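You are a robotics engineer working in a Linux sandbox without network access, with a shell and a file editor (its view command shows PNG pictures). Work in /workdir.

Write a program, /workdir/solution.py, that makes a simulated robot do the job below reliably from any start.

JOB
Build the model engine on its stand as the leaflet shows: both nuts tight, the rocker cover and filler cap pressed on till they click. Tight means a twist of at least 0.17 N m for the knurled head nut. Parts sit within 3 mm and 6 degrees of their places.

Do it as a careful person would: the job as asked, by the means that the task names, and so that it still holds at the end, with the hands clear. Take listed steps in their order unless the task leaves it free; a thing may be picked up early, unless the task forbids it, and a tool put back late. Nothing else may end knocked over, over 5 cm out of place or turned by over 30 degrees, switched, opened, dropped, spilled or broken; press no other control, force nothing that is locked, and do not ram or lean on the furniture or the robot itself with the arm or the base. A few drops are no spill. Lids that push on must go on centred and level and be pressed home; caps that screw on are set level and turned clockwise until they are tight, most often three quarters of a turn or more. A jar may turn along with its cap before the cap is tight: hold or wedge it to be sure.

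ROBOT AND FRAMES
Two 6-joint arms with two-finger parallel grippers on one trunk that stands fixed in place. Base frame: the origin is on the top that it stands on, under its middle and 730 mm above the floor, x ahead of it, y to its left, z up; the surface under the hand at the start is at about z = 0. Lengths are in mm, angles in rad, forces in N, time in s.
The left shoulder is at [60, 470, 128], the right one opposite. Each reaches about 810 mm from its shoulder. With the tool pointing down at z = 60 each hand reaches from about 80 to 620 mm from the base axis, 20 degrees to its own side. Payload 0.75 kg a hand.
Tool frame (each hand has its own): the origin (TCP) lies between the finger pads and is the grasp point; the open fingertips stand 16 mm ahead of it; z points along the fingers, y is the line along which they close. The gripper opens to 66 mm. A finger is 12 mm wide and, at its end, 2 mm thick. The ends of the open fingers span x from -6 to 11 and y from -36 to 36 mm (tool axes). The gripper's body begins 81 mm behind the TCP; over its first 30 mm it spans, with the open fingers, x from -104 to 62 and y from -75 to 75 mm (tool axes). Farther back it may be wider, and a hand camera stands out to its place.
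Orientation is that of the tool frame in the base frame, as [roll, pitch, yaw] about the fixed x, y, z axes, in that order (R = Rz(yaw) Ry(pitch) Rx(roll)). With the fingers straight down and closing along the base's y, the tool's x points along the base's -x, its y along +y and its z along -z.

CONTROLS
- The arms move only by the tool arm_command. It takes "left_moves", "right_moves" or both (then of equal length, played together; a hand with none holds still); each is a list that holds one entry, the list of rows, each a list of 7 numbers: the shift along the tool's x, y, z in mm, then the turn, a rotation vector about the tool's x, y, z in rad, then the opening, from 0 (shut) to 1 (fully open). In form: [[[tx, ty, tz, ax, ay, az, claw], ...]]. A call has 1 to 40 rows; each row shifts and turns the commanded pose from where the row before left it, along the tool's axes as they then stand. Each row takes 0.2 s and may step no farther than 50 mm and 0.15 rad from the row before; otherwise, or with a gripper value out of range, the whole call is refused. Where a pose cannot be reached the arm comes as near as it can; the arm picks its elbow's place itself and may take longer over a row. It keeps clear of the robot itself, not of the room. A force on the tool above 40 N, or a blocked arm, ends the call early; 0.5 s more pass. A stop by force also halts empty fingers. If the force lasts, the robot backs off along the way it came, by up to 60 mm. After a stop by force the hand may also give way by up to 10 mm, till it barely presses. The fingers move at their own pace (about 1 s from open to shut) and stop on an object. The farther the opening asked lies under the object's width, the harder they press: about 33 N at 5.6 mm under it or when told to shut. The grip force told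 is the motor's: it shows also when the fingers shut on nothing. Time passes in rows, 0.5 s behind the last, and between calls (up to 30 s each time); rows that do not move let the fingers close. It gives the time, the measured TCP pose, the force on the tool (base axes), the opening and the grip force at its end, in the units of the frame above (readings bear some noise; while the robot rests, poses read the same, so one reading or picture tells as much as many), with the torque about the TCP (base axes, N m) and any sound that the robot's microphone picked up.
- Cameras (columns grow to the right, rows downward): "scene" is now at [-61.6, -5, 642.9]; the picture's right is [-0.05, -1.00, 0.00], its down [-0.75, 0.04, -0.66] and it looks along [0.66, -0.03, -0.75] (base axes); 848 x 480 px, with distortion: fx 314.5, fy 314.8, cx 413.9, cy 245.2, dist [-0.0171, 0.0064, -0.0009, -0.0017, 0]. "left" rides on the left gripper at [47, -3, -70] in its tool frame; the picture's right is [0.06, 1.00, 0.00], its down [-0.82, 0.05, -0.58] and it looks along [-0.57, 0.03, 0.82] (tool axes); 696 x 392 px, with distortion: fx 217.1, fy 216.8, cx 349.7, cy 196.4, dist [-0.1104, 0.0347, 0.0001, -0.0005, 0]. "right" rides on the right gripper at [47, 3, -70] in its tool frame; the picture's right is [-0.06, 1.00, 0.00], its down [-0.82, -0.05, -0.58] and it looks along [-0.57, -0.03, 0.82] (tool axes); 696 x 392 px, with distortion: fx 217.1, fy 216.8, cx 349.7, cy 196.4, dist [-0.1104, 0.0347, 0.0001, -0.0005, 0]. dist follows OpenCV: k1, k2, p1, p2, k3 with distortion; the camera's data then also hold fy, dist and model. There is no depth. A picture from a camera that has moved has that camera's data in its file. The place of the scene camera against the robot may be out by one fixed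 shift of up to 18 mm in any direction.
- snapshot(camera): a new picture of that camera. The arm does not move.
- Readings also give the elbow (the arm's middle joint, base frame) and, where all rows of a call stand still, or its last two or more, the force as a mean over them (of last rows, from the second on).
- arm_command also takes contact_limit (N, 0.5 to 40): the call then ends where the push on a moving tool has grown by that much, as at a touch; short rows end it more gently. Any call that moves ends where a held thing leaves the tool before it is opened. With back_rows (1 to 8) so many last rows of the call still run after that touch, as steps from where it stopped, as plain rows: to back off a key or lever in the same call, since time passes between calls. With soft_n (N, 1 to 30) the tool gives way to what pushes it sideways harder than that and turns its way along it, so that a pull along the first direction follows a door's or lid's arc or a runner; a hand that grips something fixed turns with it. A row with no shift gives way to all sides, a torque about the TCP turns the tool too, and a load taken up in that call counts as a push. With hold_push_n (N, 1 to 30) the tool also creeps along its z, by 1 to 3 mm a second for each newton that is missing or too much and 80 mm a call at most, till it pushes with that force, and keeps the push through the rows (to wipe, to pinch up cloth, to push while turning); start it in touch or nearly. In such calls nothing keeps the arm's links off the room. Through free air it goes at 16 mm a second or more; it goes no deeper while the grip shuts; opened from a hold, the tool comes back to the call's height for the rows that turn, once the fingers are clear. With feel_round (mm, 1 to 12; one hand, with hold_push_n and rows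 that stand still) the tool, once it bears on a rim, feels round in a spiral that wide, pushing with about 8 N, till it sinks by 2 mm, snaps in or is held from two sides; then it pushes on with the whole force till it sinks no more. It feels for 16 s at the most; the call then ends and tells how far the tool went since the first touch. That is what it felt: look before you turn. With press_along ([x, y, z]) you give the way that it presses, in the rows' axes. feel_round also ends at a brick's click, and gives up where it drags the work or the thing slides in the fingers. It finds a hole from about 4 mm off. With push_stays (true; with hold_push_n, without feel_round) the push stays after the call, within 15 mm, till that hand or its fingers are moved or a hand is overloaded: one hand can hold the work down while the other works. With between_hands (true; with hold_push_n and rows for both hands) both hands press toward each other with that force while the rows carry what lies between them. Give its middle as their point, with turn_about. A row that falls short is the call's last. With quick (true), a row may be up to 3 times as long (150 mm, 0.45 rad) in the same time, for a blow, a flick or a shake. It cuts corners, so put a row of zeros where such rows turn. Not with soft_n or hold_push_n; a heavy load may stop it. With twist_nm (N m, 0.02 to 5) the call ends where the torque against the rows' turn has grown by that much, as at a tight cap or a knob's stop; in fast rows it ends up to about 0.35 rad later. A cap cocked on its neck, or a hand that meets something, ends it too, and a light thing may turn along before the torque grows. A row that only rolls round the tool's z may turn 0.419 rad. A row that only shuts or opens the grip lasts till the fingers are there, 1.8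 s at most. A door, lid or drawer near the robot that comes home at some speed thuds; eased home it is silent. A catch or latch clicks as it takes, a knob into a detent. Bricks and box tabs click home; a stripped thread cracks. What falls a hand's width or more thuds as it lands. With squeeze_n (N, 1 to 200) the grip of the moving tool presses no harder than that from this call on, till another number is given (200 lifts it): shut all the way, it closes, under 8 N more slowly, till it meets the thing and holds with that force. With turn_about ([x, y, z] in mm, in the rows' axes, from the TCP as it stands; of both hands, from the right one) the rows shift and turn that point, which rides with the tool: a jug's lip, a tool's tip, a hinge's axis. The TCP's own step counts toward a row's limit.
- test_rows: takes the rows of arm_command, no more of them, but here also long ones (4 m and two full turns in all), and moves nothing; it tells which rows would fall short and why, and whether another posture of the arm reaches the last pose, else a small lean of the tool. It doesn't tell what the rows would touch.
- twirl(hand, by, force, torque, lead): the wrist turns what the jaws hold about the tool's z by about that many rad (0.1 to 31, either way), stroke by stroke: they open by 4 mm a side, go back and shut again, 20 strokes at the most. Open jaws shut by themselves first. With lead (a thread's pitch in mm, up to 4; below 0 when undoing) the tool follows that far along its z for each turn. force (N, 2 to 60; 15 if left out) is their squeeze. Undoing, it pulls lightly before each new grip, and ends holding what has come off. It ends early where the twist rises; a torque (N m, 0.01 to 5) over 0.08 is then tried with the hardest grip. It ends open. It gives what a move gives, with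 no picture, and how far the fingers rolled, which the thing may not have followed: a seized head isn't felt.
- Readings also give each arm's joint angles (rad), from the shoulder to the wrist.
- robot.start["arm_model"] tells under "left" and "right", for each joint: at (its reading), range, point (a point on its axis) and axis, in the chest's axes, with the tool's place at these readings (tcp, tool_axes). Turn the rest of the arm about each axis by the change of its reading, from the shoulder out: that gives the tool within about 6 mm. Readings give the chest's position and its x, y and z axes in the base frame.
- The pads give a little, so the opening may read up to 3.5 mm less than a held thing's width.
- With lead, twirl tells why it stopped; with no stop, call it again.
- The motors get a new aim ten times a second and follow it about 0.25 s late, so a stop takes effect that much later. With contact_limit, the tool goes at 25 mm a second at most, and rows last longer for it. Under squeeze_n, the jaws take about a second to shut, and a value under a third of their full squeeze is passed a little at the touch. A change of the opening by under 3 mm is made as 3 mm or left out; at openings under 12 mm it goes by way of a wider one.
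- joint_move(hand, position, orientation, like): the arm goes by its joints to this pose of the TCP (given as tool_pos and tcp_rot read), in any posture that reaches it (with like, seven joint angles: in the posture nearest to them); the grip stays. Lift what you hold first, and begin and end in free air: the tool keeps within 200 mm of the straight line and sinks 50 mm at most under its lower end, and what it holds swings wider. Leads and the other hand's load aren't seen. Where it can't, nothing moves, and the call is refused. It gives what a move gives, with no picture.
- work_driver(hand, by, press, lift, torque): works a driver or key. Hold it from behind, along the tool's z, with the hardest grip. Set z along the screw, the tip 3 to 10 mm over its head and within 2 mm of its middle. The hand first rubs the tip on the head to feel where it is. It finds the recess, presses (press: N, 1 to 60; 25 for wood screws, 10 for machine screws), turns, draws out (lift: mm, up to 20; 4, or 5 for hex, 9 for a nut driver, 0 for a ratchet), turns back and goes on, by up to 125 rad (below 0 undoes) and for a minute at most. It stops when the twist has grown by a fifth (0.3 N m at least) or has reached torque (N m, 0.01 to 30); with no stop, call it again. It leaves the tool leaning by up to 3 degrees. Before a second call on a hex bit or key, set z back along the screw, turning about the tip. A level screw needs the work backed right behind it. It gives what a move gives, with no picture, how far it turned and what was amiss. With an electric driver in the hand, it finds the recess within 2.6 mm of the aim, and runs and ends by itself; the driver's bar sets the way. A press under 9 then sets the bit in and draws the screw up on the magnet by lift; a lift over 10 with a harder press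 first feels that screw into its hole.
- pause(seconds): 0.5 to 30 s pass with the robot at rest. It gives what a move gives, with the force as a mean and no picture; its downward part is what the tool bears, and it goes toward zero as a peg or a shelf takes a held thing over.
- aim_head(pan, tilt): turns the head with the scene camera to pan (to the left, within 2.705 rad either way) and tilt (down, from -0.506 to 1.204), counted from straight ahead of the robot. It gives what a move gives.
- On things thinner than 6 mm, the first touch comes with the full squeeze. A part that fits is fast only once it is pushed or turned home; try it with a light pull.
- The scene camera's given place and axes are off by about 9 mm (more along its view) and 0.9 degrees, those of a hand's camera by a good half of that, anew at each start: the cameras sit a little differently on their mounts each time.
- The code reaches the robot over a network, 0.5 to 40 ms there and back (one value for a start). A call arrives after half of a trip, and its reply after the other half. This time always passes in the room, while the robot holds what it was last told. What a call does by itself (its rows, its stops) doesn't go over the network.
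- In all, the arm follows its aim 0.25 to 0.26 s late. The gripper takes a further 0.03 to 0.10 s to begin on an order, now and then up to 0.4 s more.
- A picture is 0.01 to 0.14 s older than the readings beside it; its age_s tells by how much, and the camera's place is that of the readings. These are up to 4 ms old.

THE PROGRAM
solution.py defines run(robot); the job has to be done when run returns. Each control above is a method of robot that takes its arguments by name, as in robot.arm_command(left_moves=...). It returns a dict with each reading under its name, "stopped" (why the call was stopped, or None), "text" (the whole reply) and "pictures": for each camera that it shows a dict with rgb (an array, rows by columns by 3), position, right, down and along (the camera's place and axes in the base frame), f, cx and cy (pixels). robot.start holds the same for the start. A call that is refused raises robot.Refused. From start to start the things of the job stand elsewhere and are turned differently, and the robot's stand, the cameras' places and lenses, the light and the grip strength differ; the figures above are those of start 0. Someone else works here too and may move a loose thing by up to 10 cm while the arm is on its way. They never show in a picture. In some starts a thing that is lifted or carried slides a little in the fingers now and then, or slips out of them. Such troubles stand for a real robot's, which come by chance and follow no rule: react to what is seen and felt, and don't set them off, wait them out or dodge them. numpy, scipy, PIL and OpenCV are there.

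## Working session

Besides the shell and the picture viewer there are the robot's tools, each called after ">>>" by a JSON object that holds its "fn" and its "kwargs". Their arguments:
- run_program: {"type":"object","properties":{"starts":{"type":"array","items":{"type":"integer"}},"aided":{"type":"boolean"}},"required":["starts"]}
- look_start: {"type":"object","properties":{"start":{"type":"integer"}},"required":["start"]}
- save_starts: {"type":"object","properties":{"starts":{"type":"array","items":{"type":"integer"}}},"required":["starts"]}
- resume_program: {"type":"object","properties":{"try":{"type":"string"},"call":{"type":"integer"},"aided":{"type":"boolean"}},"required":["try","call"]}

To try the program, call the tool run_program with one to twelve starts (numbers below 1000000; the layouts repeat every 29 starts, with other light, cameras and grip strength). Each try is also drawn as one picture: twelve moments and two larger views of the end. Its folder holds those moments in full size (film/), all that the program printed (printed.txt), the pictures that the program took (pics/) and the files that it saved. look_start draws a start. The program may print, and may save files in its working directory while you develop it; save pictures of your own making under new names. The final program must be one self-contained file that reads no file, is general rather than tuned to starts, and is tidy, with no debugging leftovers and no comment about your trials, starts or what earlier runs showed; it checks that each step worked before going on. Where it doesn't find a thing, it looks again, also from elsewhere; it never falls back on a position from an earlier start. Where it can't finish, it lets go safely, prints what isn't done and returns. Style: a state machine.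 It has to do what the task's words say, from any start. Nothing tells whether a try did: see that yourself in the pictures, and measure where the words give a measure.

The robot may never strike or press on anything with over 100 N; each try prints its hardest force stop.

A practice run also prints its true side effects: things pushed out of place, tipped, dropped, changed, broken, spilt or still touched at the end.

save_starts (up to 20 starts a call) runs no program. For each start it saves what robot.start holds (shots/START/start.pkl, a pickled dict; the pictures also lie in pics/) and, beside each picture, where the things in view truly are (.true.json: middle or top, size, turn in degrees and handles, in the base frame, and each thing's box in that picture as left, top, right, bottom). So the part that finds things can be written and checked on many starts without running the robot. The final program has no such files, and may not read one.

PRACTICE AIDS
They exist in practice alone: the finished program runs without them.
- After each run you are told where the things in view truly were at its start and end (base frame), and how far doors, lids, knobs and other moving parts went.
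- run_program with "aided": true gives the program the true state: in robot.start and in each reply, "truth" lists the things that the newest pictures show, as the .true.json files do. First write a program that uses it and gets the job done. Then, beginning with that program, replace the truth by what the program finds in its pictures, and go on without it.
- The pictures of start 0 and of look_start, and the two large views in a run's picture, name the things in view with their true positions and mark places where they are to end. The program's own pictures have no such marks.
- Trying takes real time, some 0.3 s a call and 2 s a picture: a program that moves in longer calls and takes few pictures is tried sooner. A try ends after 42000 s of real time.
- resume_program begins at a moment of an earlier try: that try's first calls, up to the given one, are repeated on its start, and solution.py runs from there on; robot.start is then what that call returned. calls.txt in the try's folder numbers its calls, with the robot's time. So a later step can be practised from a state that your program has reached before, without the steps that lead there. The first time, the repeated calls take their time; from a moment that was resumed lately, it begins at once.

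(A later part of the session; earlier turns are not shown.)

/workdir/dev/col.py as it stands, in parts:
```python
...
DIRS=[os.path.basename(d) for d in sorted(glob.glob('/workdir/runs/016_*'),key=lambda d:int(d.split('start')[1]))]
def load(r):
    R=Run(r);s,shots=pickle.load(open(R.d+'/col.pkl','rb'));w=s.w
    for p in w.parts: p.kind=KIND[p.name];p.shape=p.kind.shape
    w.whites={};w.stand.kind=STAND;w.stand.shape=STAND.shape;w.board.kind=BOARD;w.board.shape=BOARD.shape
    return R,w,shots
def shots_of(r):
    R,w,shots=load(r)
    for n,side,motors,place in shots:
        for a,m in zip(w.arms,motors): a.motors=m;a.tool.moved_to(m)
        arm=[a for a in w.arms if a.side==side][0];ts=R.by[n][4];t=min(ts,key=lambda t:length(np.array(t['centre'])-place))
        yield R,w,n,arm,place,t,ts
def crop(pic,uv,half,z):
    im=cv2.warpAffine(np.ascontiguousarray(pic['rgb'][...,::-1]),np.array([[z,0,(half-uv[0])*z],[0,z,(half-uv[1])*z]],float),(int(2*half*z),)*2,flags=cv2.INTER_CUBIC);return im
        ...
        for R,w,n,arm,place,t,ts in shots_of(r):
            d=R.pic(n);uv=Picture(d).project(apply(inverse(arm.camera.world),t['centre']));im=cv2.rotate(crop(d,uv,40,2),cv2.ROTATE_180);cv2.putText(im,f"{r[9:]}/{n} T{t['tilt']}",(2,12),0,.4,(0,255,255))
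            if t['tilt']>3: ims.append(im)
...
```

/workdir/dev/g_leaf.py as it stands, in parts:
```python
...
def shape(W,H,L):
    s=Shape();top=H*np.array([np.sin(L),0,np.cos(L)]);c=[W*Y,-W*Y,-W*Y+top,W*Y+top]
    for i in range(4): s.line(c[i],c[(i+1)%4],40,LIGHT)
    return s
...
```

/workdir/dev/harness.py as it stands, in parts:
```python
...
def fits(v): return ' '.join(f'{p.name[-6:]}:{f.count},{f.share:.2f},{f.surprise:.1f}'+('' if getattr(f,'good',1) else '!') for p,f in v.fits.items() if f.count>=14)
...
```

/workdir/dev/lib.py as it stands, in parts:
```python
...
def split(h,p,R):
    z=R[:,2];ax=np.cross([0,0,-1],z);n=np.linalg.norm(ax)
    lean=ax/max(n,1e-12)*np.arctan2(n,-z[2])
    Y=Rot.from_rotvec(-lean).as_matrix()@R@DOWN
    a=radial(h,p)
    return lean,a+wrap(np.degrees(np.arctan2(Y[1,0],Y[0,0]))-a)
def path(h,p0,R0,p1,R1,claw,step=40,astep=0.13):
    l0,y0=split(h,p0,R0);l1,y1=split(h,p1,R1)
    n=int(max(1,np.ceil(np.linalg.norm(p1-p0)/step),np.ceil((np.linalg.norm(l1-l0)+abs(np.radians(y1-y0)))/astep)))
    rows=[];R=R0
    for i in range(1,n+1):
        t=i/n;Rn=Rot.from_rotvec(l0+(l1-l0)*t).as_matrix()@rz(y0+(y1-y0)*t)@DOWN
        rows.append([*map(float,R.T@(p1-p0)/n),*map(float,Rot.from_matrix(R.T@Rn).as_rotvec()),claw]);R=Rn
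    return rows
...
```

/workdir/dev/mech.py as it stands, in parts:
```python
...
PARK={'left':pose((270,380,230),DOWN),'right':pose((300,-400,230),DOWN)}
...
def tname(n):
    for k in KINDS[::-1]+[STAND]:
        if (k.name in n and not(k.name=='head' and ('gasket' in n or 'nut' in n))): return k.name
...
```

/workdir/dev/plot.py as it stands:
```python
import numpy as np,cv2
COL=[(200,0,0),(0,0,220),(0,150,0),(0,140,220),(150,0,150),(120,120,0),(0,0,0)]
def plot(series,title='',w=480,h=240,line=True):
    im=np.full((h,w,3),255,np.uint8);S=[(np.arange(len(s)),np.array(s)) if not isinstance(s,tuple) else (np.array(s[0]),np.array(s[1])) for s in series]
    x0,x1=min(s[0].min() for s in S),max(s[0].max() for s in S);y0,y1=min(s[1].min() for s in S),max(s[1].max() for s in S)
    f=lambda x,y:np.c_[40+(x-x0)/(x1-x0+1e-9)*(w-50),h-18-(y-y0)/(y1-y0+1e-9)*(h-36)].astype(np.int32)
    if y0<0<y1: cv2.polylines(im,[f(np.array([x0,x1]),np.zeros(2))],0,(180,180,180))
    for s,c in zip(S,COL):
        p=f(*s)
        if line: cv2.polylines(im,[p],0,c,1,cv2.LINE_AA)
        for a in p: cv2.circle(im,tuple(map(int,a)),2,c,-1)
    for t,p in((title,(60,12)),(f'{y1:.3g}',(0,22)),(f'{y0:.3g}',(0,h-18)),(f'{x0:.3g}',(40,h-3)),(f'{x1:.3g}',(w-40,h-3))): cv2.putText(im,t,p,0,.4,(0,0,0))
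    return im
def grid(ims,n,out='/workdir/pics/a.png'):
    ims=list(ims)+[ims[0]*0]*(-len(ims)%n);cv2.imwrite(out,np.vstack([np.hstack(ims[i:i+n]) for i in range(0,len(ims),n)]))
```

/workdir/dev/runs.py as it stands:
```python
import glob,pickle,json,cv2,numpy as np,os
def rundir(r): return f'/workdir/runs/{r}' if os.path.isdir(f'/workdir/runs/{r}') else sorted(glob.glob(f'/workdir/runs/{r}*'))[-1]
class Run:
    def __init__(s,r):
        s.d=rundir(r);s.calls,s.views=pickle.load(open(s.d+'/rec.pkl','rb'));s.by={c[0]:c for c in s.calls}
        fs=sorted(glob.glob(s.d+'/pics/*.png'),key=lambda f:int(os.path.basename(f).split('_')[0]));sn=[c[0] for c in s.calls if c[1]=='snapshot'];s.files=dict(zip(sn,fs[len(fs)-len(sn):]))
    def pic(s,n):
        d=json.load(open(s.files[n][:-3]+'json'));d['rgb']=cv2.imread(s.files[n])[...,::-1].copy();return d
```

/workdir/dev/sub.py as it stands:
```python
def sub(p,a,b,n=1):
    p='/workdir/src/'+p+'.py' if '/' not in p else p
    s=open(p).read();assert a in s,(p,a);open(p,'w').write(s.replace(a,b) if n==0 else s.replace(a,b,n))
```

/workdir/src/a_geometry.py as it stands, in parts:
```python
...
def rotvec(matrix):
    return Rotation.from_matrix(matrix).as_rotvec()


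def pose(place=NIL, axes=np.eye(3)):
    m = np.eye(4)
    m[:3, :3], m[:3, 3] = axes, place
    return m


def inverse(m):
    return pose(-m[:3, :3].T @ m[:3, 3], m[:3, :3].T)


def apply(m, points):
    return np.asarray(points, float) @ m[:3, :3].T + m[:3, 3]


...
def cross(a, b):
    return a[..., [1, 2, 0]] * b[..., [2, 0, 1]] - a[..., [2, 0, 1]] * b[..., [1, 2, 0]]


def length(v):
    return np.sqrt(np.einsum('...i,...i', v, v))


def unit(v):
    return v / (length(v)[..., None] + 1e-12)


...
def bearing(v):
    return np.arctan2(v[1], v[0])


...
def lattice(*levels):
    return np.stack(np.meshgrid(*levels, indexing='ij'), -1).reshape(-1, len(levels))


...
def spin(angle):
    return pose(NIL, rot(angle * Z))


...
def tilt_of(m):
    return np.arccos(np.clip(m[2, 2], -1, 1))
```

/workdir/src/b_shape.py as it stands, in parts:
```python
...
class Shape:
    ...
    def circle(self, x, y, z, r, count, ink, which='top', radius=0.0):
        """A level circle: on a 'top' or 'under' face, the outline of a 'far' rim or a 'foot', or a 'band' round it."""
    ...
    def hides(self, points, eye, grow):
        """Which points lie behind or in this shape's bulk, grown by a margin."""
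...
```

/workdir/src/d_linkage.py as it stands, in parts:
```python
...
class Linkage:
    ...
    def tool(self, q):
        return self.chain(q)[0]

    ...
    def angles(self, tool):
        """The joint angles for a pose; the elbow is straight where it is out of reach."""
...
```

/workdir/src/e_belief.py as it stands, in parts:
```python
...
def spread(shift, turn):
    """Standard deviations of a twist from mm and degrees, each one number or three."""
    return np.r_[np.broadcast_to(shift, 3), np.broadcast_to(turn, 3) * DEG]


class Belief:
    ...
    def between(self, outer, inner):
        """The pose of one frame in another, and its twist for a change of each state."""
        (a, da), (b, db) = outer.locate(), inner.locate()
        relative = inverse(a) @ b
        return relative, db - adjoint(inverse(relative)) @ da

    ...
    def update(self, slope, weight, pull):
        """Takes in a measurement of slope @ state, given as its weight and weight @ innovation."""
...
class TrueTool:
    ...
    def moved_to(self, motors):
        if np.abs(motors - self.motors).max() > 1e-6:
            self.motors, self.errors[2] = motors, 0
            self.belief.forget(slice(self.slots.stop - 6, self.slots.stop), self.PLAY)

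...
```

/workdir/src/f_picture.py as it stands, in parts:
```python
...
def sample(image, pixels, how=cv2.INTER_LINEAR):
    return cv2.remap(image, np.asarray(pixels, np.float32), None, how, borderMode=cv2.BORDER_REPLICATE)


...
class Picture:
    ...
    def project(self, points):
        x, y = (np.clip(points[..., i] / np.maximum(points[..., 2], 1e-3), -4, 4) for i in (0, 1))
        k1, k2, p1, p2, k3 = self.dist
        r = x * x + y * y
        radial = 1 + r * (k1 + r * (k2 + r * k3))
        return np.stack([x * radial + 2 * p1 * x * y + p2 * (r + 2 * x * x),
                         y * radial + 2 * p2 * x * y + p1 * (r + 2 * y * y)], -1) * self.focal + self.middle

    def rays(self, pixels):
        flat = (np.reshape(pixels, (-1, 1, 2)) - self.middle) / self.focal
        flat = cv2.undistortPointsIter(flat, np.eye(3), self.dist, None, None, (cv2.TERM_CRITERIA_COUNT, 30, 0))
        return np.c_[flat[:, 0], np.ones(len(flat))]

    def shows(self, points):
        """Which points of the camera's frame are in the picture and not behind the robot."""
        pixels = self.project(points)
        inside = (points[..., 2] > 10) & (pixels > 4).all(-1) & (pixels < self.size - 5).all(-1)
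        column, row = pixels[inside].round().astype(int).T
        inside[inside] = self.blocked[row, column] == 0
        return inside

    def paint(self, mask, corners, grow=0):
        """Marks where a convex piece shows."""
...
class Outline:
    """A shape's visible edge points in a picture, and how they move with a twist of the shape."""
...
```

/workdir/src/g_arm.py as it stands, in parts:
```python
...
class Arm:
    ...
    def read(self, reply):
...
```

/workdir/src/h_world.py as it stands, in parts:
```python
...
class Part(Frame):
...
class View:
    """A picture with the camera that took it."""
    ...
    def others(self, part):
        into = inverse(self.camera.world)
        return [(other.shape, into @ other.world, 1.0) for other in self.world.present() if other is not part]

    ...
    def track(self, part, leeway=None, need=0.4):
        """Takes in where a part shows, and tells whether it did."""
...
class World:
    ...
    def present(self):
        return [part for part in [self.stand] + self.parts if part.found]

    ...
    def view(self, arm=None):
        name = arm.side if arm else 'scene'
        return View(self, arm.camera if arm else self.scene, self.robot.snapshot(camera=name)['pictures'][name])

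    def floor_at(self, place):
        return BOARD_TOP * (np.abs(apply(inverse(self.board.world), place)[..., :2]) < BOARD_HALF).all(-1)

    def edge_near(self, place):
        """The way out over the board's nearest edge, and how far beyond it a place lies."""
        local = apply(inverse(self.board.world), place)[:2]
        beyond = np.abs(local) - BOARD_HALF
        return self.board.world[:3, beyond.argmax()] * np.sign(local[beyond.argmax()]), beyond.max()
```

```bash
cd /workdir; cat > src/i_finding.py <<'E'
from h_world import *
# ----------------------------------------------------------------------------
# Finding the board and the parts without knowing where they are
# ----------------------------------------------------------------------------

RAISED = {'gasket': 8.5, 'stand': 4.0}
BOARD_GRID = lattice(np.arange(-150, 151, 10), np.arange(-370, 371, 10), [BOARD_TOP])
CELL = 2.0
CELLS = lattice(np.arange(-280, 261, CELL), np.arange(-490, 491, CELL), [14]).reshape(-1, 491, 3)
LEVEL, LYING, LOOSE = spread((20, 20, 0.4), (0.2, 0.2, 8)), spread((1.5, 20, 20), (12, 2, 0.1)), spread((20, 20, 3), 8)


def find_board(view):
    """The board is the grey rectangle that has the green table all round it."""
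    picture, board = view.picture, view.world.board
    into = inverse(view.camera.world)
    xs, ys = np.arange(60, 680, 4), np.arange(-600, 560, 4)
    colour = sample(picture.rgb, picture.project(apply(into, lattice(xs, ys, [BOARD_TOP]))).reshape(len(xs), -1, 2))
    green = colour @ np.float32([-0.5, 1, -0.5]) / (colour.sum(2) + 20)
    green = np.clip(green, *np.percentile(green, (25, 75)))
    best = []
    for turn in np.arange(-12, 13) * DEG:
        cells = apply(spin(-turn), lattice(np.arange(-220, 221, 4), np.arange(-420, 421, 4), [0]))
        outside = (np.abs(cells[:, :2]) - BOARD_HALF).max(1).reshape(111, -1)
        pattern = np.sign(outside) * (np.abs(outside) < 22)
        pattern -= np.abs(pattern) * pattern.sum() / np.abs(pattern).sum()
        _, score, _, (j, i) = cv2.minMaxLoc(cv2.matchTemplate(green.astype('f4'), pattern.astype('f4'), cv2.TM_CCORR))
        best.append((score, turn, xs[i] + 220, ys[j] + 420))
    _, turn, x, y = max(best)
    return enter(view, board, pose((x, y, 0)) @ spin(turn), spread((20, 20, 0.1), (0.01, 0.01, 3)))


def enter(view, part, seen, sigma):
    """Puts a part into the belief at the pose where a picture shows it."""
    belief = view.world.belief
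    part.put(GROUND, seen, sigma)
    relative, slope = belief.between(view.camera, part)
    fit = view.fits[part] = Fit(view.picture, part.shape, relative, slope @ belief.cover @ slope.T, relative,
                                view.others(part), (4, 3, 2, 1.5))
    part.found = bool(fit.share > 0.3)
    if part.found:
        belief.update(slope, fit.weight, fit.pull)
    return part.found


@dataclass
class Sighting:
    merit: float
    kind: Kind
    world: np.ndarray
    sigma: np.ndarray

    @property
    def middle(self):
        return apply(self.world, self.kind.height / 2 * Z)


class Finder:
    """Explains the sharp edges in a picture that belong to nothing known as missing parts."""

    def __init__(self, view):
        self.view, self.world, self.picture, self.eye = view, view.world, view.picture, view.camera.world
        world, picture, board = self.world, self.picture, self.world.board.world
        self.into = inverse(self.eye)
        grid = apply(self.into @ board, BOARD_GRID)
        grid = grid[picture.shows(grid)]
        if len(grid) > 300:
            world.whites[view.camera] = np.median(sample(picture.rgb, picture.project(grid)[None])[0], 0) + 1
        self.white = world.whites.get(view.camera, np.full(3, 100.0))
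        self.scale = picture.focal[0] / (1.15 * self.eye[2, 3])
        self.known = picture.blocked.copy()
        pieces = [apply(board, corners) for corners in FIXTURES.pieces()] + ROBOT.pieces()
        for edge in np.split(BOARD.shape.rows[:, :3], np.flatnonzero(np.diff(BOARD.shape.rows[:, 14])) + 1):
            edge = np.linspace(2 * edge[0] - edge[1], 2 * edge[-1] - edge[-2], 20)
            pieces += [apply(board, [a, b, a * (1, 1, 0), b * (1, 1, 0)]) for a, b in zip(edge, edge[1:])]
        for corners in pieces:
            picture.paint(self.known, apply(self.into, corners), round(2.4 + 2 * self.scale))
        for part in world.present():
            self.explain(part)
        self.cells = apply(board, CELLS)
        seen = apply(self.into, self.cells)
        behind = inverse(world.leaflet.world)
        self.pixels = picture.project(seen)
        self.shown = picture.shows(seen) & (length(seen) < 1.7 * self.eye[2, 3] + 20)
        self.shown[self.shown] = ~LEAFLET.shape.hides(apply(behind, self.cells[self.shown]),
                                                      apply(behind, self.eye[:3, 3]), 2 + 3 / self.scale)

    def explain(self, part):
        for corners in part.shape.pieces():
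            self.picture.paint(self.known, apply(self.into @ part.world, corners), round(2.4 + 3 * self.scale))

    def bare(self):
        """The cells of the table that this picture shows."""
        return self.shown & (sample(self.known, self.pixels, cv2.INTER_NEAREST) == 0)

    def spots(self, size):
        """Places round which about so many mm are unexplained, the clearest first."""
        sharp = length(np.concatenate(self.picture.slope(1), 2))
        sharp = np.clip(sharp / max(0.25, 4 * np.median(sharp)) - 1, 0, 1) * (self.known == 0)
        odd = sample(sharp, self.pixels) * self.bare()
        odd = cv2.morphologyEx(odd, cv2.MORPH_CLOSE, cv2.getStructuringElement(cv2.MORPH_ELLIPSE, (9, 9)))
        odd, spots = cv2.GaussianBlur(odd, (0, 0), 0.3 * size / CELL), []
        while len(spots) < 40 and odd.max() > 0.12:
            column, row = cv2.minMaxLoc(odd)[3]
            spots.append((float(odd.max()), self.cells[row, column]))
            cv2.circle(odd, (column, row), round(1.5 * size / CELL), 0, -1)
        return spots

    def on_level(self, pixel, height):
        """Where the ray through a pixel meets a level plane."""
        ray = self.eye[:3, :3] @ self.picture.rays(pixel)[0]
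        return self.eye[:3, 3] + ray * (height - self.eye[2, 3]) / min(ray[2], -0.01)

    def attitudes(self, kind, place):
        """The ways in which a part may rest near a place: axes, how firmly they are known, and how likely."""
        headings = [0] if kind.ways == ROUND else np.arange(0, 360 / kind.ways, 7.5) * DEG
        ways = [(rot(heading * Z), LEVEL, 1.0) for heading in headings]
        out, beyond = self.world.edge_near(place)
        if kind.ways == ROUND:
            for heading in np.arange(0, 360, 20) * DEG:
                toppled = np.cos(heading) > 0.7 and beyond > 0
                ways += [(rot((bearing(out) + heading) * Z) @ rot(90 * DEG * Y), LYING, 0.98 if toppled else 0.88)]
            ways += [(rot(np.pi * Y), LEVEL, 0.9)]
        if abs(beyond) < kind.size + 8 and kind.height < 20 and kind.name != 'gasket':
            tilts = (12, 26, 40, 54) if kind.ways == ROUND else (8, 18)
            ways += [(rot(tilt * DEG * cross(Z, out)) @ rot((bearing(out) + heading) * Z), LOOSE, 0.93)
                     for tilt in tilts for heading in headings]
        return ways

    def rested(self, kind, axes, pixel):
        """The pose with these axes that rests on the board or the table, with its middle at a pixel."""
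        bulk = (kind.shape.corners - kind.height / 2 * Z) @ axes.T
        height, slanted = BOARD_TOP / 2 - bulk[:, 2].min(), 0.03 < abs(axes[2, 2]) < 0.998
        for _ in range(2):
            under = self.world.floor_at(self.on_level(pixel, height) + bulk * slanted)
            height = (under - bulk[:, 2]).max() + RAISED.get(kind.name, 0)
        return pose(self.on_level(pixel, height), axes) @ pose(-kind.height / 2 * Z)

    def tint_match(self, kind, relative):
        """How well the colours at a pose are those of a kind, from 0 to 1."""
        paints = kind.shape.paints
        points = apply(relative, paints[:, :3])
        shown = ((unit(points) * (paints[:, 3:6] @ relative[:3, :3].T)).sum(1) < -0.25) & self.picture.shows(points)
        if not shown.any():
            return 0.7
        colour = sample(self.picture.rgb, self.picture.project(points[shown])[None])[0] / self.white + 0.01
        chroma, tint = colour / colour.sum(1)[:, None] - 1 / 3, paints[shown, 6:]
        alike = np.exp(-(length(unit(chroma) - unit(tint)) / 0.5) ** 2)
        alike *= np.clip(length(chroma) / (0.35 * length(tint) + 1e-9), 0, 1)
        alike = np.where(tint.any(1), alike, np.exp(-(length(chroma) / 0.08) ** 2))
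        return np.maximum(alike, 0.7 * ((colour * self.white).min(1) > 200)).mean()

    def judge(self, kind, guess, sigma, odds, reaches=(4, 3, 3, 2, 1.5)):
        """Draws a guessed pose onto the picture, and rates it."""
        start = self.into @ guess
        doubt = np.diag(np.minimum(np.hypot(sigma, spread(2, 0.7)), spread(5, 10)) ** 2)
        fit = Fit(self.picture, kind.shape, start, doubt, start, self.others, reaches)
        if not fit.share:
            return Sighting(0.0, kind, guess, sigma)
        whole = fit.count / max(len(Outline(self.picture, kind.shape, fit.relative, ()).points), fit.count)
        turn = rotvec(start[:3, :3].T @ fit.relative[:3, :3]) * (sigma[3:] > 3 * DEG)
        middle = self.picture.project(apply(fit.relative, kind.height / 2 * Z))
        found = Sighting(fit.share * odds * np.sqrt(self.tint_match(kind, fit.relative) * whole), kind,
                         self.rested(kind, guess[:3, :3] @ rot(turn), middle), sigma)
        found.fit, found.info = fit, (fit.share, self.tint_match(kind, fit.relative), whole)  # DEBUG
        return found

    def sight(self, kinds, place, size):
        """The best explanations of what shows within so many mm of a place."""
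        self.others, trials, sightings = self.view.others(None), [], []
        pixel = self.picture.project(apply(self.into, place))
        scale = self.picture.focal[0] / length(place - self.eye[:3, 3])
        step = max(2.0, 2 * scale)
        shifts = lattice(*[np.arange(-size * scale, size * scale + 1, step)] * 2)
        shifts = shifts[length(shifts) <= 1.05 * size * scale]
        for kind in kinds:
            for axes, sigma, odds in self.attitudes(kind, place):
                outline = Outline(self.picture, kind.shape, self.into @ self.rested(kind, axes, pixel), ())
                if len(outline.points) >= 30:
                    pick = np.unique(np.linspace(0, len(outline.points) - 1, 50).astype(int))
                    scores = outline.scores(outline.pixels[pick] + shifts[:, None], pick, round(step / 2))
                    guess = self.rested(kind, axes, pixel + shifts[scores.argmax()])
                    tint = 0.2 + 0.8 * np.sqrt(self.tint_match(kind, self.into @ guess))
                    trials.append((scores.max() * odds * tint, kind, guess, sigma, odds))
        trials.sort(key=lambda trial: -trial[0])
        for kind in kinds:
            sightings += [self.judge(*trial[1:]) for trial in [trial for trial in trials if trial[1] is kind][:5]
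                          if trial[0] > max(0.6 * trials[0][0], 0.15)]
        return sorted(sightings, key=lambda sighting: -sighting.merit)
E
python3 - <<'E'
import sys;sys.path[:0]=['dev']
from sub import sub
sub('dev/col.py',"    return R,w,shots","""    w.leaflet=Part(w.belief,LEAFLET)
    for a in w.arms: a.motors=a.linkage.angles(PARK[a.side]);a.tool.moved_to(a.motors)
    v=View(w,w.scene,R.pic(4));assert find_board(v);w.leaflet.put(w.board,pose((180,-10,0)),spread((10,25,1),(.1,1,1.5)));v.track(w.leaflet);w.v0=v
    return R,w,shots""")
E
cat > dev/t_mask.py <<'E'
from col import *
SM=[k for k in KINDS if k.ways==ROUND or k.name=='rocker cover'];ims=[]
def show(v,d):
    for p in w.parts:
        if p.kind in SM: p.found=False
    t0=time.time();f=Finder(v);spots=f.spots(20);print(time.time()-t0,fits(v),[round(a,2) for a,_ in spots])
    im=np.ascontiguousarray(d['rgb'][...,::-1]);m=np.zeros(im.shape[:2],'u1');px=f.pixels[f.bare()].round().astype(int);m[px[:,1],px[:,0]]=1;m=cv2.morphologyEx(m,cv2.MORPH_CLOSE,np.ones((5,5)));im[m==0]=im[m==0]//2+np.uint8([50,0,0])
    for a,s in spots: cv2.circle(im,tuple(map(int,v.picture.project(apply(f.into,s)))),2,(0,0,255) if a>.3 else (0,255,255),-1)
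    ims.append(im[:392,:696] if im.shape[1]==696 else cv2.resize(im[140:358,240:627],(696,392)))
for a in sys.argv[1:]:
    st,ns=a.split(':');ns=list(map(int,ns.split(',')))
    if 4 in ns: R,w,_=load('016_start'+st);show(w.v0,R.pic(4))
    if ns!=[4]:
      for R,w,n,arm,place,t,ts in shots_of('016_start'+st):
        if n in ns: v=View(w,arm.camera,R.pic(n));v.track(w.board);show(v,R.pic(n))
grid(ims,2)
E
OMP_NUM_THREADS=1 python3 dev/t_mask.py 1:4,31,33,39 4:4 6:4
```

```text
0.5947363376617432 board:280,0.80,0.6 eaflet:127,0.72,1.3 [1.0, 1.0, 1.0, 1.0, 1.0, 1.0, 0.99, 0.99, 0.99, 0.96, 0.96, 0.93, 0.9, 0.88, 0.87, 0.85, 0.83, 0.78, 0.75, 0.72, 0.72, 0.69, 0.68, 0.66, 0.66, 0.64, 0.62, 0.57, 0.57, 0.56, 0.55, 0.52, 0.51, 0.5, 0.49, 0.46, 0.42, 0.41, 0.4, 0.38]
0.12364387512207031 board:81,0.79,0.6 [0.96, 0.92, 0.52, 0.45, 0.26, 0.15]
0.11187577247619629 board:33,0.98,0.7 [0.96, 0.94, 0.88, 0.78, 0.68, 0.56]
0.11902952194213867 board:43,0.92,1.4 [0.89, 0.57, 0.12]
0.5929503440856934 board:261,0.97,0.8 eaflet:127,0.66,1.4 [1.0, 0.99, 0.98, 0.98, 0.98, 0.97, 0.95, 0.94, 0.94, 0.92, 0.92, 0.88, 0.88, 0.87, 0.79, 0.78, 0.77, 0.76, 0.75, 0.72, 0.7, 0.69, 0.68, 0.66, 0.65, 0.64, 0.64, 0.63, 0.62, 0.59, 0.57, 0.57, 0.55, 0.54, 0.52, 0.5, 0.5, 0.48, 0.47, 0.47]
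0.5993692874908447 board:276,0.88,0.4 eaflet:131,0.76,1.6 [1.0, 1.0, 1.0, 1.0, 1.0, 0.99, 0.99, 0.99, 0.99, 0.99, 0.98, 0.97, 0.94, 0.92, 0.9, 0.86, 0.83, 0.83, 0.79, 0.77, 0.63, 0.61, 0.6, 0.58, 0.58, 0.55, 0.53, 0.5, 0.5, 0.48, 0.47, 0.46, 0.46, 0.44, 0.44, 0.43, 0.43, 0.43, 0.41, 0.4]
```

View /workdir/pics/a.png

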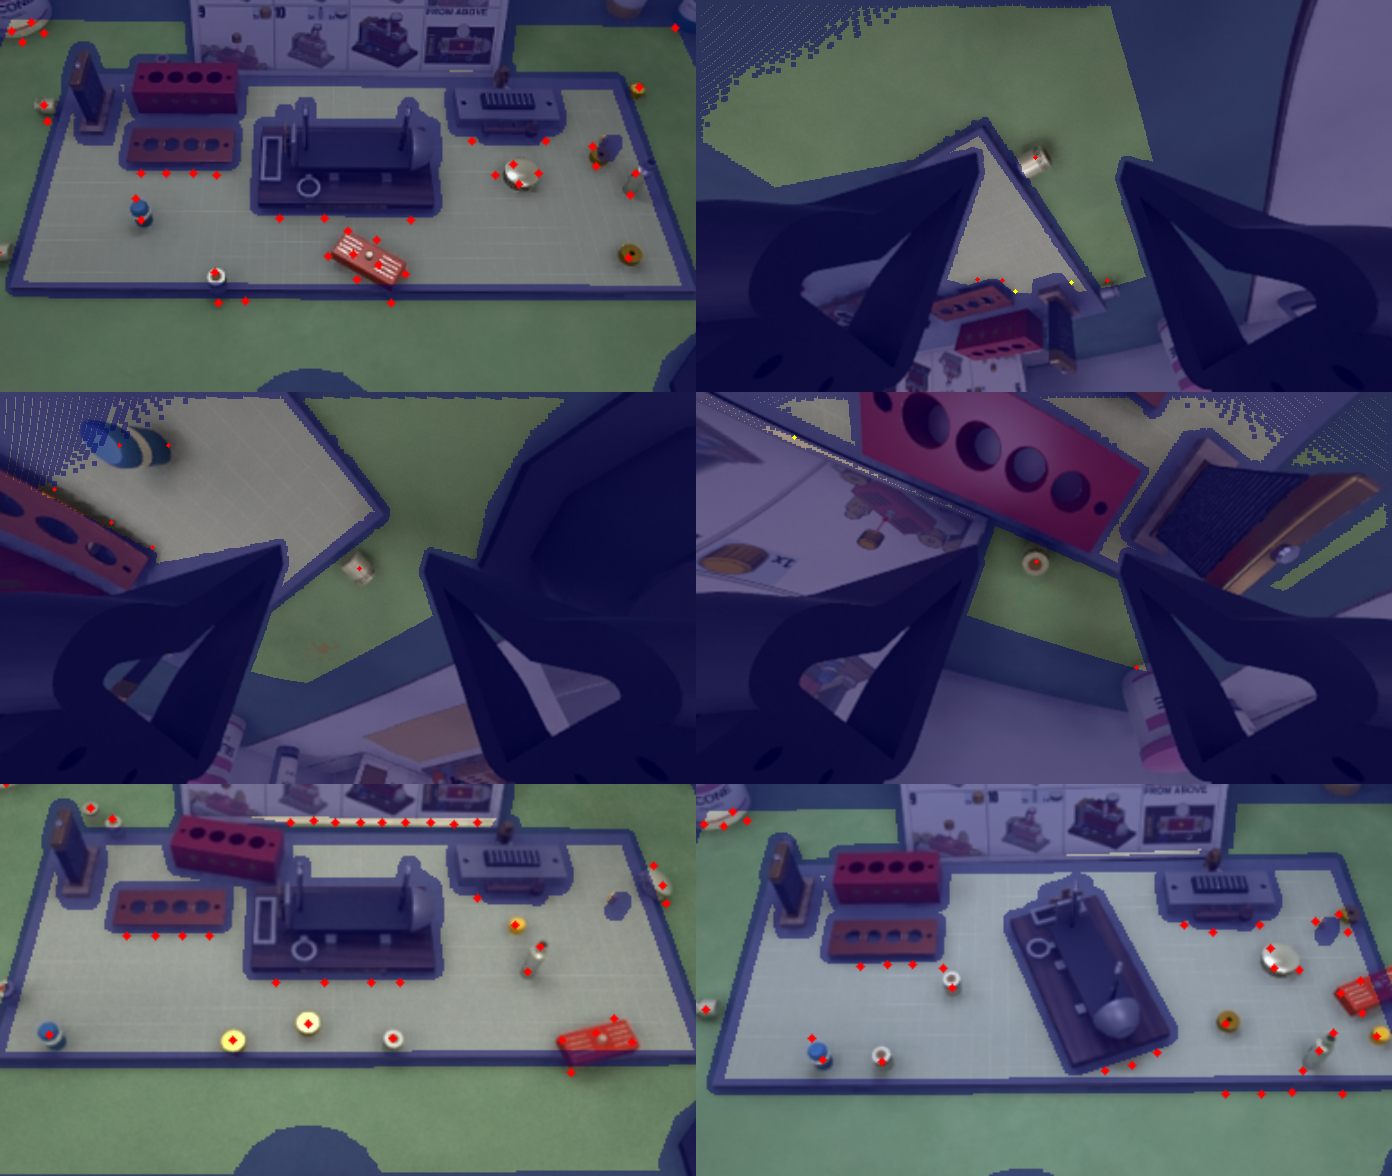

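```bash
cd /workdir; python3 - <<'E'
import sys;sys.path[:0]=['dev']
from sub import sub
s=open('src/i_finding.py').read()
a=s.index('        for edge in np.split(');b=s.index('        for corners in pieces:')
s=s[:a]+'''        pieces += [apply(board, lattice((x - 3, x + 3), (y - 3, y + 3), (0, BOARD_TOP)))
                   for x, y in BOARD_HALF * lattice((-1, 1), (-1, 1))]
'''+s[b:]
a=s.index('        """Places round which');b=s.index('    def on_level')
s=s[:a]+'''        """Places round which unexplained edges run in all directions, the clearest first."""
        gx, gy = self.picture.slope(1)
        xx, xy, yy = ((a * b).sum(2) for a, b in ((gx, gx), (gx, gy), (gy, gy)))
        sharp = np.sqrt(xx + yy) + 1e-6
        weight = np.clip(sharp - max(0.15, 3 * np.median(sharp)), 0, 1) / sharp ** 2 * (self.known == 0)
        xx, xy, yy = (cv2.GaussianBlur(sample(weight * t, self.pixels) * self.bare(), (0, 0), 0.45 * size / CELL)
                      for t in (xx, xy, yy))
        odd, spots = (xx + yy - np.hypot(xx - yy, 2 * xy)) * np.sqrt(self.scale), []
        peaks = odd * (odd == cv2.dilate(odd, np.ones((7, 7))))
        while len(spots) < 40 and peaks.max() > 0.02:
            column, row = cv2.minMaxLoc(peaks)[3]
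            spots.append((float(peaks.max()), self.cells[row, column]))
            cv2.circle(peaks, (column, row), round(size / CELL), 0, -1)
        return spots

'''+s[b:]
open('src/i_finding.py','w').write(s)
sub('dev/t_mask.py','if a>.3','if a>.06')
E
OMP_NUM_THREADS=1 python3 dev/t_mask.py 1:4,31,33,39 4:4 6:4
```

```text
0.5749835968017578 board:280,0.80,0.6 eaflet:127,0.72,1.3 [0.52, 0.5, 0.48, 0.45, 0.45, 0.44, 0.42, 0.41, 0.38, 0.37, 0.37, 0.36, 0.27, 0.13, 0.09, 0.08, 0.07, 0.05, 0.04, 0.03, 0.03, 0.02]
0.13621115684509277 board:81,0.79,0.6 [0.61, 0.29, 0.15, 0.14, 0.04, 0.02]
0.13356876373291016 board:33,0.98,0.7 [0.35, 0.25, 0.08, 0.07, 0.03]
0.12831544876098633 board:43,0.92,1.4 [0.38, 0.03, 0.02]
0.5904409885406494 board:261,0.97,0.8 eaflet:127,0.66,1.4 [0.49, 0.48, 0.45, 0.43, 0.42, 0.39, 0.39, 0.37, 0.37, 0.36, 0.35, 0.33, 0.31, 0.3, 0.25, 0.21, 0.15, 0.08, 0.07, 0.05, 0.05, 0.04, 0.03]
0.5897884368896484 board:276,0.88,0.4 eaflet:131,0.76,1.6 [0.57, 0.5, 0.48, 0.44, 0.4, 0.4, 0.39, 0.38, 0.37, 0.35, 0.35, 0.33, 0.31, 0.31, 0.29, 0.2, 0.08, 0.07, 0.06, 0.05, 0.05, 0.04, 0.04, 0.03, 0.03, 0.03, 0.02]
```

View /workdir/pics/a.png

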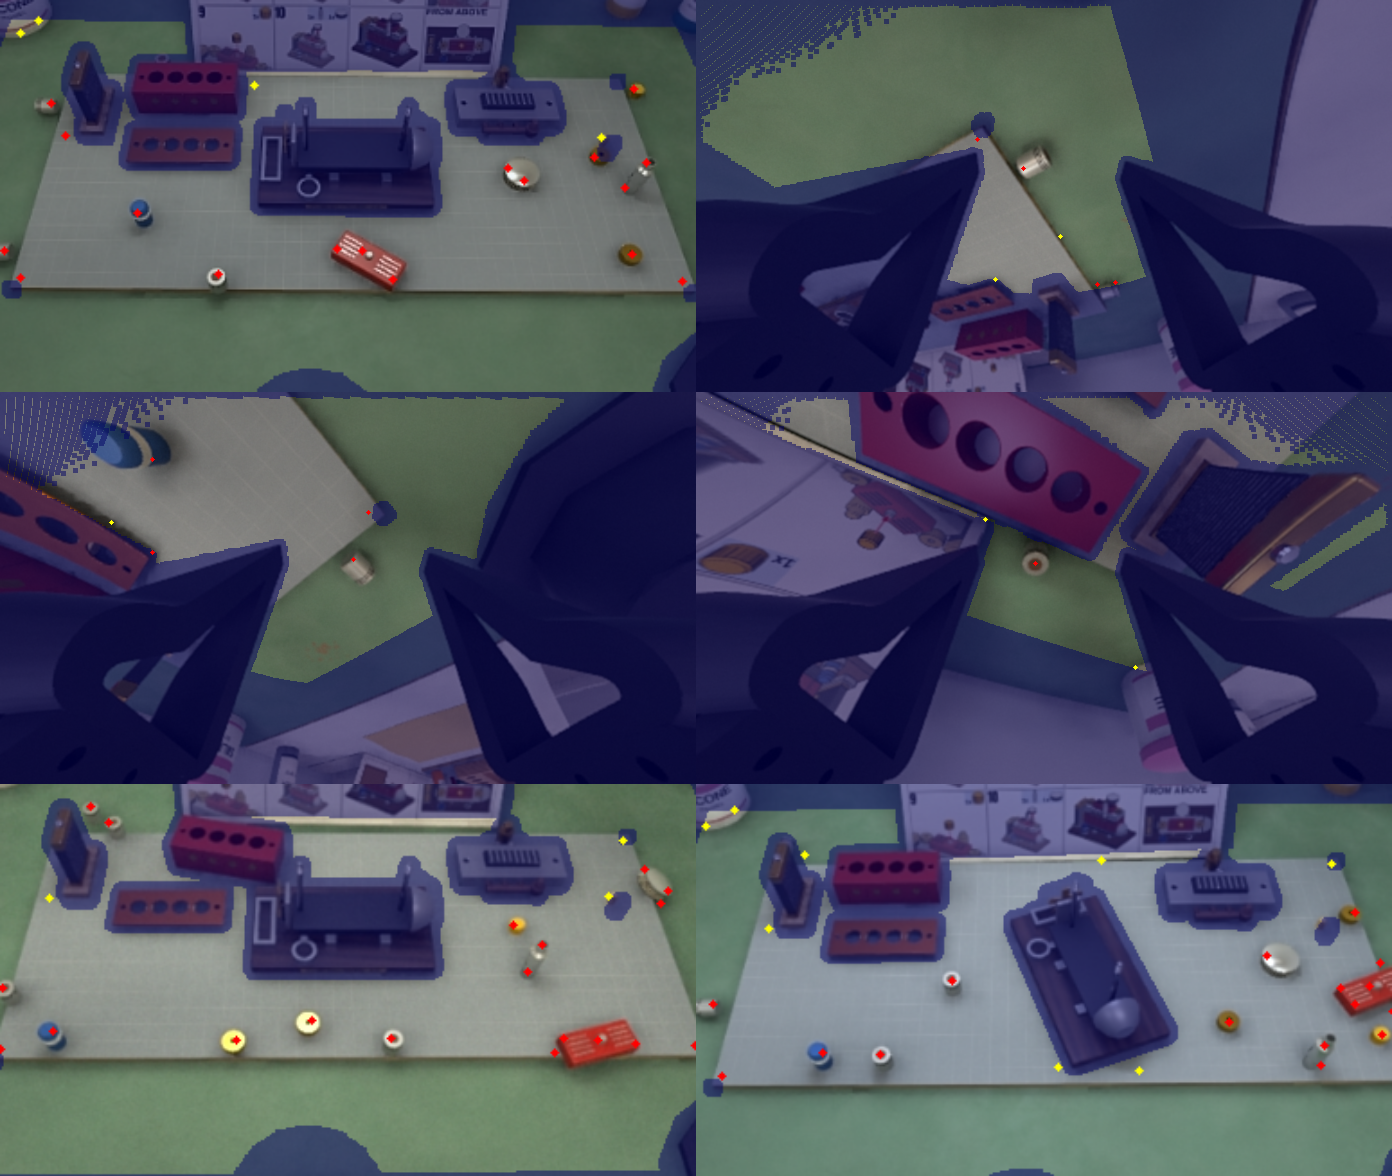

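```bash
cd /workdir; python3 - <<'E'
import sys;sys.path[:0]=['dev']
from sub import sub
sub('i_finding','''    def sight(self, kinds, place, size):
        """The best explanations of what shows within so many mm of a place."""''','''    def sight(self, kinds, place):
        """The best explanations of what shows at a place."""''')
sub('i_finding','''        step = max(2.0, 2 * scale)
        shifts = lattice(*[np.arange(-size * scale, size * scale + 1, step)] * 2)
        shifts = shifts[length(shifts) <= 1.05 * size * scale]
        for kind in kinds:
''','''        for kind in kinds:
            radius = (0.8 * max(kind.size, kind.height / 2) + 8) * scale
            step = max(2.0, 2 * scale, radius / 14)
            shifts = lattice(*[np.arange(-radius, radius + 1, step)] * 2)
            shifts = shifts[length(shifts) <= 1.05 * radius]
''')
sub('i_finding','peaks.max() > 0.02','peaks.max() > 0.06')
E
cat > dev/t_small.py <<'E'
from col import *
np.set_printoptions(precision=2)
SM=[k for k in KINDS if k.ways==ROUND or k.name=='rocker cover'];N=0;t0=time.time();M={};ims=[]
def draw(s,d,uv,txt):
    z=3;im=crop(d,uv,33,z)
    if s is not None:
        for p,h in zip((s.fit.outline.pixels-uv+33)*z,s.fit.hits): cv2.circle(im,(int(p[0]*16),int(p[1]*16)),10,(0,255,0) if h>.5 else (255,0,255),-1,cv2.LINE_AA,4)
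    im=cv2.rotate(im,cv2.ROTATE_180);cv2.putText(im,txt,(2,12),0,.4,(0,255,255));return im
for r in [d for d in DIRS if len(sys.argv)<3 or d[9:] in sys.argv[2:]]:
    for R,w,n,arm,place,t,ts in shots_of(r):
        if os.environ.get('TILT') and t['tilt']<3: continue
        for p in w.parts:
            if p.kind in SM: p.found=False
        v=View(w,arm.camera,R.pic(n));v.track(w.board);f=Finder(v);spots=[s for s in f.spots(20) if length(s[1]-place)<45];k=tname(t['name']);allS=[]
        for a,sp in spots[:1]: allS+=f.sight(SM,sp)
        c=lambda s:s.middle
        near=[s for s in allS if s.merit]
        ok=lambda s,t=t:s.kind.name==tname(t['name']) and abs(tilt_of(s.world)/DEG-t['tilt'])<12 and length(c(s)-t['centre'])<8
        d=lambda s:f"{s.kind.name[-6:]} T{tilt_of(s.world)/DEG:.0f} b{bearing(s.world[:3,2])/DEG:.0f} m{s.merit:.2f} {np.array(s.info)} e{length(c(s)-t['centre']):.1f}"
        good=[s for s in near if ok(s)];bad=[s for s in near if not ok(s) or (good and s.world[:3,2]@good[0].world[:3,2]<0)]
        if good: M.setdefault(k,[]).append(good[0].merit)
        if not good or t['tilt']>3 or good[0].merit<.45 or (bad and bad[0].merit>good[0].merit-.08):
            print(r[9:],n,k[-6:],'T',t['tilt'],spots and round(spots[0][0],2),'| ok',d(good[0]) if good else None,'| other',d(bad[0]) if bad else None,'' if good and near[0] is good[0] else '<<<<')
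            uv=v.picture.project(apply(f.into,t['centre']));D=R.pic(n)
            ims+=[(f'{r[9:]}/{n}',np.hstack([draw(None,D,uv,f'{r[9:]}/{n}'),draw(good[0] if good else None,D,uv,'ok'),draw(bad[0] if bad else None,D,uv,'other')]))]
print(time.time()-t0,{k:np.percentile(v,(0,20,50)) for k,v in M.items()})
pickle.dump(ims,open(f'/tmp/ims{sys.argv[1]}.pkl','wb'))
E
cat > dev/t2.sh <<'E'
export OMP_NUM_THREADS=1
python3 dev/t_small.py a 1 2 4 6 7 8 > /tmp/a.txt 2>&1 &
python3 dev/t_small.py b 11 12 20 22 24 28 > /tmp/b.txt 2>&1; wait; cat /tmp/a.txt /tmp/b.txt
E
cat > dev/t_show.py <<'E'
import pickle,sys
from plot import grid
d=dict(pickle.load(open('/tmp/imsa.pkl','rb'))+pickle.load(open('/tmp/imsb.pkl','rb')));grid([d[k] for k in sys.argv[1:]],2)
E
bash dev/t2.sh
```

```text
1 31 piston T 90 0.61 | ok piston T90 b-59 m0.22 [0.27 0.87 1.  ] e6.9 | other piston T90 b-87 m0.38 [0.46 0.85 1.  ] e8.0 <<<<
1 33 piston T 90 0.35 | ok piston T90 b93 m0.46 [0.5  0.86 1.  ] e2.3 | other piston T90 b93 m0.39 [0.46 0.77 1.  ] e8.8 
1 35 piston T 90 0.57 | ok piston T90 b89 m0.51 [0.57 0.86 1.  ] e2.4 | other piston T90 b-90 m0.44 [0.54 0.86 0.98] e6.7 
1 37 piston T 90 0.6 | ok piston T90 b-95 m0.34 [0.49 0.63 1.  ] e5.9 | other  stack T90 b176 m0.28 [0.49 0.42 1.  ] e31.0 
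1 54  stack T 0 [] | ok None | other None <<<<
1 56 er cap T 0 0.43 | ok er cap T0 b0 m0.83 [0.85 0.96 1.  ] e1.3 | other er cap T180 b0 m0.77 [0.88 0.95 1.  ] e1.7 
2 42  stack T 0 0.42 | ok None | other er cap T0 b0 m0.50 [0.52 0.91 1.  ] e55.0 <<<<
2 52 nut T 180 0.45 | ok nut T180 b0 m0.58 [0.67 0.93 0.98] e2.4 | other nut T0 b0 m0.52 [0.54 0.92 1.  ] e1.7 
2 54 nut T 180 0.55 | ok nut T180 b0 m0.36 [0.47 0.75 0.98] e2.1 | other nut T0 b0 m0.51 [0.55 0.85 1.  ] e1.5 <<<<
4 39 nut T 0 0.43 | ok nut T0 b0 m0.83 [0.86 0.93 1.  ] e1.8 | other er cap T39 b156 m0.81 [0.9  0.93 1.  ] e4.1 
4 46 er cap T 0 0.33 | ok er cap T0 b0 m0.84 [0.86 0.96 1.  ] e0.7 | other er cap T180 b0 m0.78 [0.89 0.94 1.  ] e0.7 
4 52 leaner T 25 0.2 | ok leaner T25 b-86 m0.58 [0.7  0.79 1.  ] e2.1 | other leaner T0 b0 m0.31 [0.34 0.85 1.  ] e9.0 
4 54 leaner T 25 0.51 | ok leaner T24 b-89 m0.65 [0.73 0.94 0.98] e2.2 | other leaner T43 b-90 m0.72 [0.8  0.94 1.  ] e4.9 <<<<
6 31 piston T 90 0.49 | ok piston T90 b89 m0.55 [0.74 0.86 0.68] e0.8 | other piston T90 b-88 m0.34 [0.42 0.84 1.  ] e1.2 
6 33 piston T 90 0.28 | ok piston T90 b91 m0.55 [0.59 0.91 1.  ] e1.1 | other piston T180 b0 m0.25 [0.29 0.91 1.  ] e3.1 
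6 35 piston T 90 0.28 | ok piston T90 b-4 m0.55 [0.6  0.88 1.  ] e1.7 | other  stack T90 b1 m0.25 [0.3  0.69 1.  ] e3.4 
6 37 piston T 90 0.41 | ok piston T90 b2 m0.44 [0.6  0.56 1.  ] e3.0 | other piston T180 b0 m0.23 [0.32 0.62 1.  ] e3.8 
6 56 nut T 0 0.5 | ok nut T0 b0 m0.77 [0.81 0.91 1.  ] e1.8 | other er cap T43 b-114 m0.71 [0.81 0.91 0.97] e4.7 
7 31 piston T 0 [] | ok None | other None <<<<
7 33 piston T 0 0.54 | ok piston T0 b0 m0.42 [0.5  0.69 1.  ] e0.8 | other piston T180 b0 m0.33 [0.47 0.6  1.  ] e8.6 
7 35 piston T 0 0.57 | ok piston T0 b0 m0.42 [0.44 0.95 1.  ] e1.2 | other piston T180 b0 m0.38 [0.45 0.9  0.98] e10.7 
7 38 filter T 90 0.45 | ok filter T90 b-179 m0.92 [0.95 0.98 1.  ] e0.3 | other None 
7 41 filter T 90 0.64 | ok filter T90 b-180 m0.80 [0.82 0.99 1.  ] e1.7 | other None 
7 52 nut T 0 0.51 | ok nut T0 b0 m0.55 [0.6  0.84 1.  ] e1.4 | other er cap T0 b0 m0.55 [0.57 0.93 1.  ] e5.0 
8 35 filter T 90 0.33 | ok filter T90 b13 m0.74 [0.77 0.95 1.  ] e1.5 | other None 
8 37 filter T 90 0.34 | ok filter T90 b12 m0.78 [0.81 0.96 1.  ] e1.7 | other None 
84.33584475517273 {'piston': array([0.22, 0.46, 0.57]), 'oil filter': array([0.74, 0.75, 0.76]), 'rocker cover': array([0.8 , 0.82, 0.88]), 'air cleaner': array([0.58, 0.63, 0.69]), 'nut': array([0.36, 0.56, 0.72]), 'filler cap': array([0.83, 0.84, 0.87]), 'exhaust stack': array([0.51, 0.55, 0.63])}
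11 31 piston T 90 0.52 | ok piston T90 b80 m0.59 [0.73 0.67 1.  ] e2.0 | other piston T90 b-97 m0.39 [0.54 0.67 1.  ] e6.5 
11 33 piston T 90 0.45 | ok piston T90 b80 m0.43 [0.55 0.65 1.  ] e2.8 | other  stack T90 b78 m0.21 [0.26 0.7  1.  ] e12.7 
11 39 piston T 0 0.38 | ok piston T0 b0 m0.57 [0.58 0.97 1.  ] e1.1 | other piston T180 b0 m0.50 [0.57 0.93 1.  ] e8.1 
11 43 nut T 0 0.43 | ok nut T0 b0 m0.79 [0.82 0.93 1.  ] e1.1 | other er cap T37 b151 m0.81 [0.91 0.92 1.  ] e3.8 <<<<
11 54  cover T 12 0.45 | ok  cover T13 b-100 m0.75 [0.82 0.99 1.  ] e4.0 | other  cover T0 b0 m0.45 [0.48 0.89 1.  ] e12.1 
11 56  cover T 12 0.4 | ok  cover T14 b-83 m0.65 [0.76 0.99 0.87] e3.9 | other  cover T0 b0 m0.55 [0.55 0.99 1.  ] e11.6 
12 31 piston T 0 0.6 | ok piston T0 b0 m0.38 [0.51 0.59 0.98] e0.6 | other piston T180 b0 m0.39 [0.51 0.74 1.  ] e7.9 <<<<
12 40 piston T 90 0.36 | ok piston T90 b-180 m0.69 [0.73 0.92 1.  ] e0.9 | other piston T90 b1 m0.40 [0.49 0.9  0.98] e0.9 
12 42 piston T 90 0.37 | ok piston T90 b-178 m0.46 [0.51 0.88 1.  ] e1.2 | other leaner T71 b180 m0.31 [0.42 0.65 1.  ] e28.3 
12 46 nut T 0 0.48 | ok nut T0 b0 m0.79 [0.81 0.96 1.  ] e1.5 | other er cap T40 b-151 m0.78 [0.87 0.93 1.  ] e4.3 
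12 54 leaner T 25 0.28 | ok leaner T27 b-88 m0.62 [0.72 0.85 1.  ] e2.6 | other leaner T0 b0 m0.32 [0.34 0.88 1.  ] e10.8 
12 56 leaner T 25 0.49 | ok leaner T26 b-92 m0.80 [0.89 0.94 1.  ] e3.1 | other leaner T38 b-92 m0.63 [0.7  0.94 1.  ] e4.2 
20 31 piston T 0 0.59 | ok piston T0 b0 m0.37 [0.65 0.33 0.95] e0.9 | other piston T180 b0 m0.35 [0.48 0.66 1.  ] e9.0 
20 39 piston T 0 0.51 | ok None | other er cap T0 b0 m0.95 [0.97 0.97 1.  ] e36.9 <<<<
20 46  stack T 90 0.36 | ok  stack T90 b-177 m0.40 [0.44 0.87 1.  ] e1.4 | other  stack T90 b-3 m0.31 [0.37 0.9  1.  ] e3.5 
20 48  stack T 90 0.33 | ok  stack T90 b178 m0.37 [0.45 0.88 1.  ] e2.1 | other leaner T90 b-5 m0.26 [0.36 0.69 1.  ] e42.3 
22 35 piston T 0 0.3 | ok piston T0 b0 m0.48 [0.52 0.87 0.98] e1.6 | other piston T180 b0 m0.42 [0.48 0.93 1.  ] e7.3 
22 40 piston T 0 0.26 | ok piston T0 b0 m0.42 [0.42 0.98 1.  ] e1.8 | other piston T180 b0 m0.36 [0.42 0.9  1.  ] e8.1 
22 46 nut T 54 0.33 | ok nut T49 b-171 m0.45 [0.5  0.96 0.97] e5.3 | other er cap T66 b-178 m0.55 [0.6  0.96 1.  ] e4.8 <<<<
22 48 nut T 54 0.3 | ok nut T53 b-171 m0.57 [0.64 0.92 1.  ] e4.9 | other nut T90 b170 m0.53 [0.55 0.96 1.  ] e3.8 
22 50 er cap T 0 0.34 | ok er cap T0 b0 m0.86 [0.88 0.96 1.  ] e4.7 | other er cap T180 b0 m0.79 [0.91 0.91 1.  ] e4.5 
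22 54  cover T 0 0.41 | ok  cover T5 b-99 m0.44 [0.55 0.74 0.99] e6.9 | other  cover T0 b0 m0.44 [0.52 0.74 0.93] e19.5 
24 31 piston T 0 0.33 | ok piston T0 b0 m0.45 [0.5  0.81 0.99] e1.8 | other piston T180 b0 m0.44 [0.54 0.83 1.  ] e6.0 
24 33 piston T 0 0.5 | ok piston T0 b0 m0.50 [0.55 0.85 0.98] e1.9 | other piston T180 b0 m0.44 [0.51 0.89 1.  ] e6.2 
24 35 piston T 0 0.46 | ok piston T0 b0 m0.51 [0.53 0.91 1.  ] e1.7 | other piston T180 b0 m0.46 [0.52 0.95 1.  ] e5.6 
24 37 piston T 0 0.28 | ok piston T0 b0 m0.31 [0.38 0.67 1.  ] e1.4 | other piston T180 b0 m0.33 [0.42 0.73 1.  ] e7.4 <<<<
24 42 nut T 0 0.47 | ok nut T0 b0 m0.58 [0.61 0.93 1.  ] e1.1 | other nut T90 b-141 m0.52 [0.62 0.91 1.  ] e5.3 
24 52 er cap T 38 0.41 | ok er cap T30 b-88 m0.86 [0.96 0.96 0.97] e1.2 | other er cap T24 b-101 m0.87 [0.95 0.96 1.  ] e2.6 <<<<
24 54 er cap T 38 0.37 | ok None | other er cap T90 b-100 m0.65 [0.67 1.   1.  ] e2.0 <<<<
28 33 piston T 90 0.56 | ok piston T90 b-75 m0.33 [0.38 0.96 1.  ] e5.5 | other  stack T90 b-176 m0.28 [0.38 0.87 0.79] e35.3 
28 35 piston T 90 0.3 | ok piston T90 b102 m0.44 [0.48 0.88 1.  ] e2.5 | other  stack T90 b-80 m0.24 [0.3  0.78 1.  ] e5.3 
28 46  stack T 0 0.64 | ok  stack T0 b0 m0.61 [0.62 0.98 0.99] e2.4 | other  cover T0 b0 m0.79 [0.79 1.   1.  ] e78.7 <<<<
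81.3378074169159 {'piston': array([0.31, 0.43, 0.51]), 'oil filter': array([0.68, 0.73, 0.74]), 'nut': array([0.45, 0.58, 0.72]), 'exhaust stack': array([0.37, 0.42, 0.59]), 'filler cap': array([0.83, 0.84, 0.86]), 'air cleaner': array([0.55, 0.62, 0.7 ]), 'rocker cover': array([0.44, 0.67, 0.75])}
```

```bash
cd /workdir; python3 dev/t_show.py 1/31 1/37 7/35 24/37 12/31 28/33 2/54 11/43 22/46 24/54 20/46 7/52 1/54 7/31
```

```text
(no output)
```

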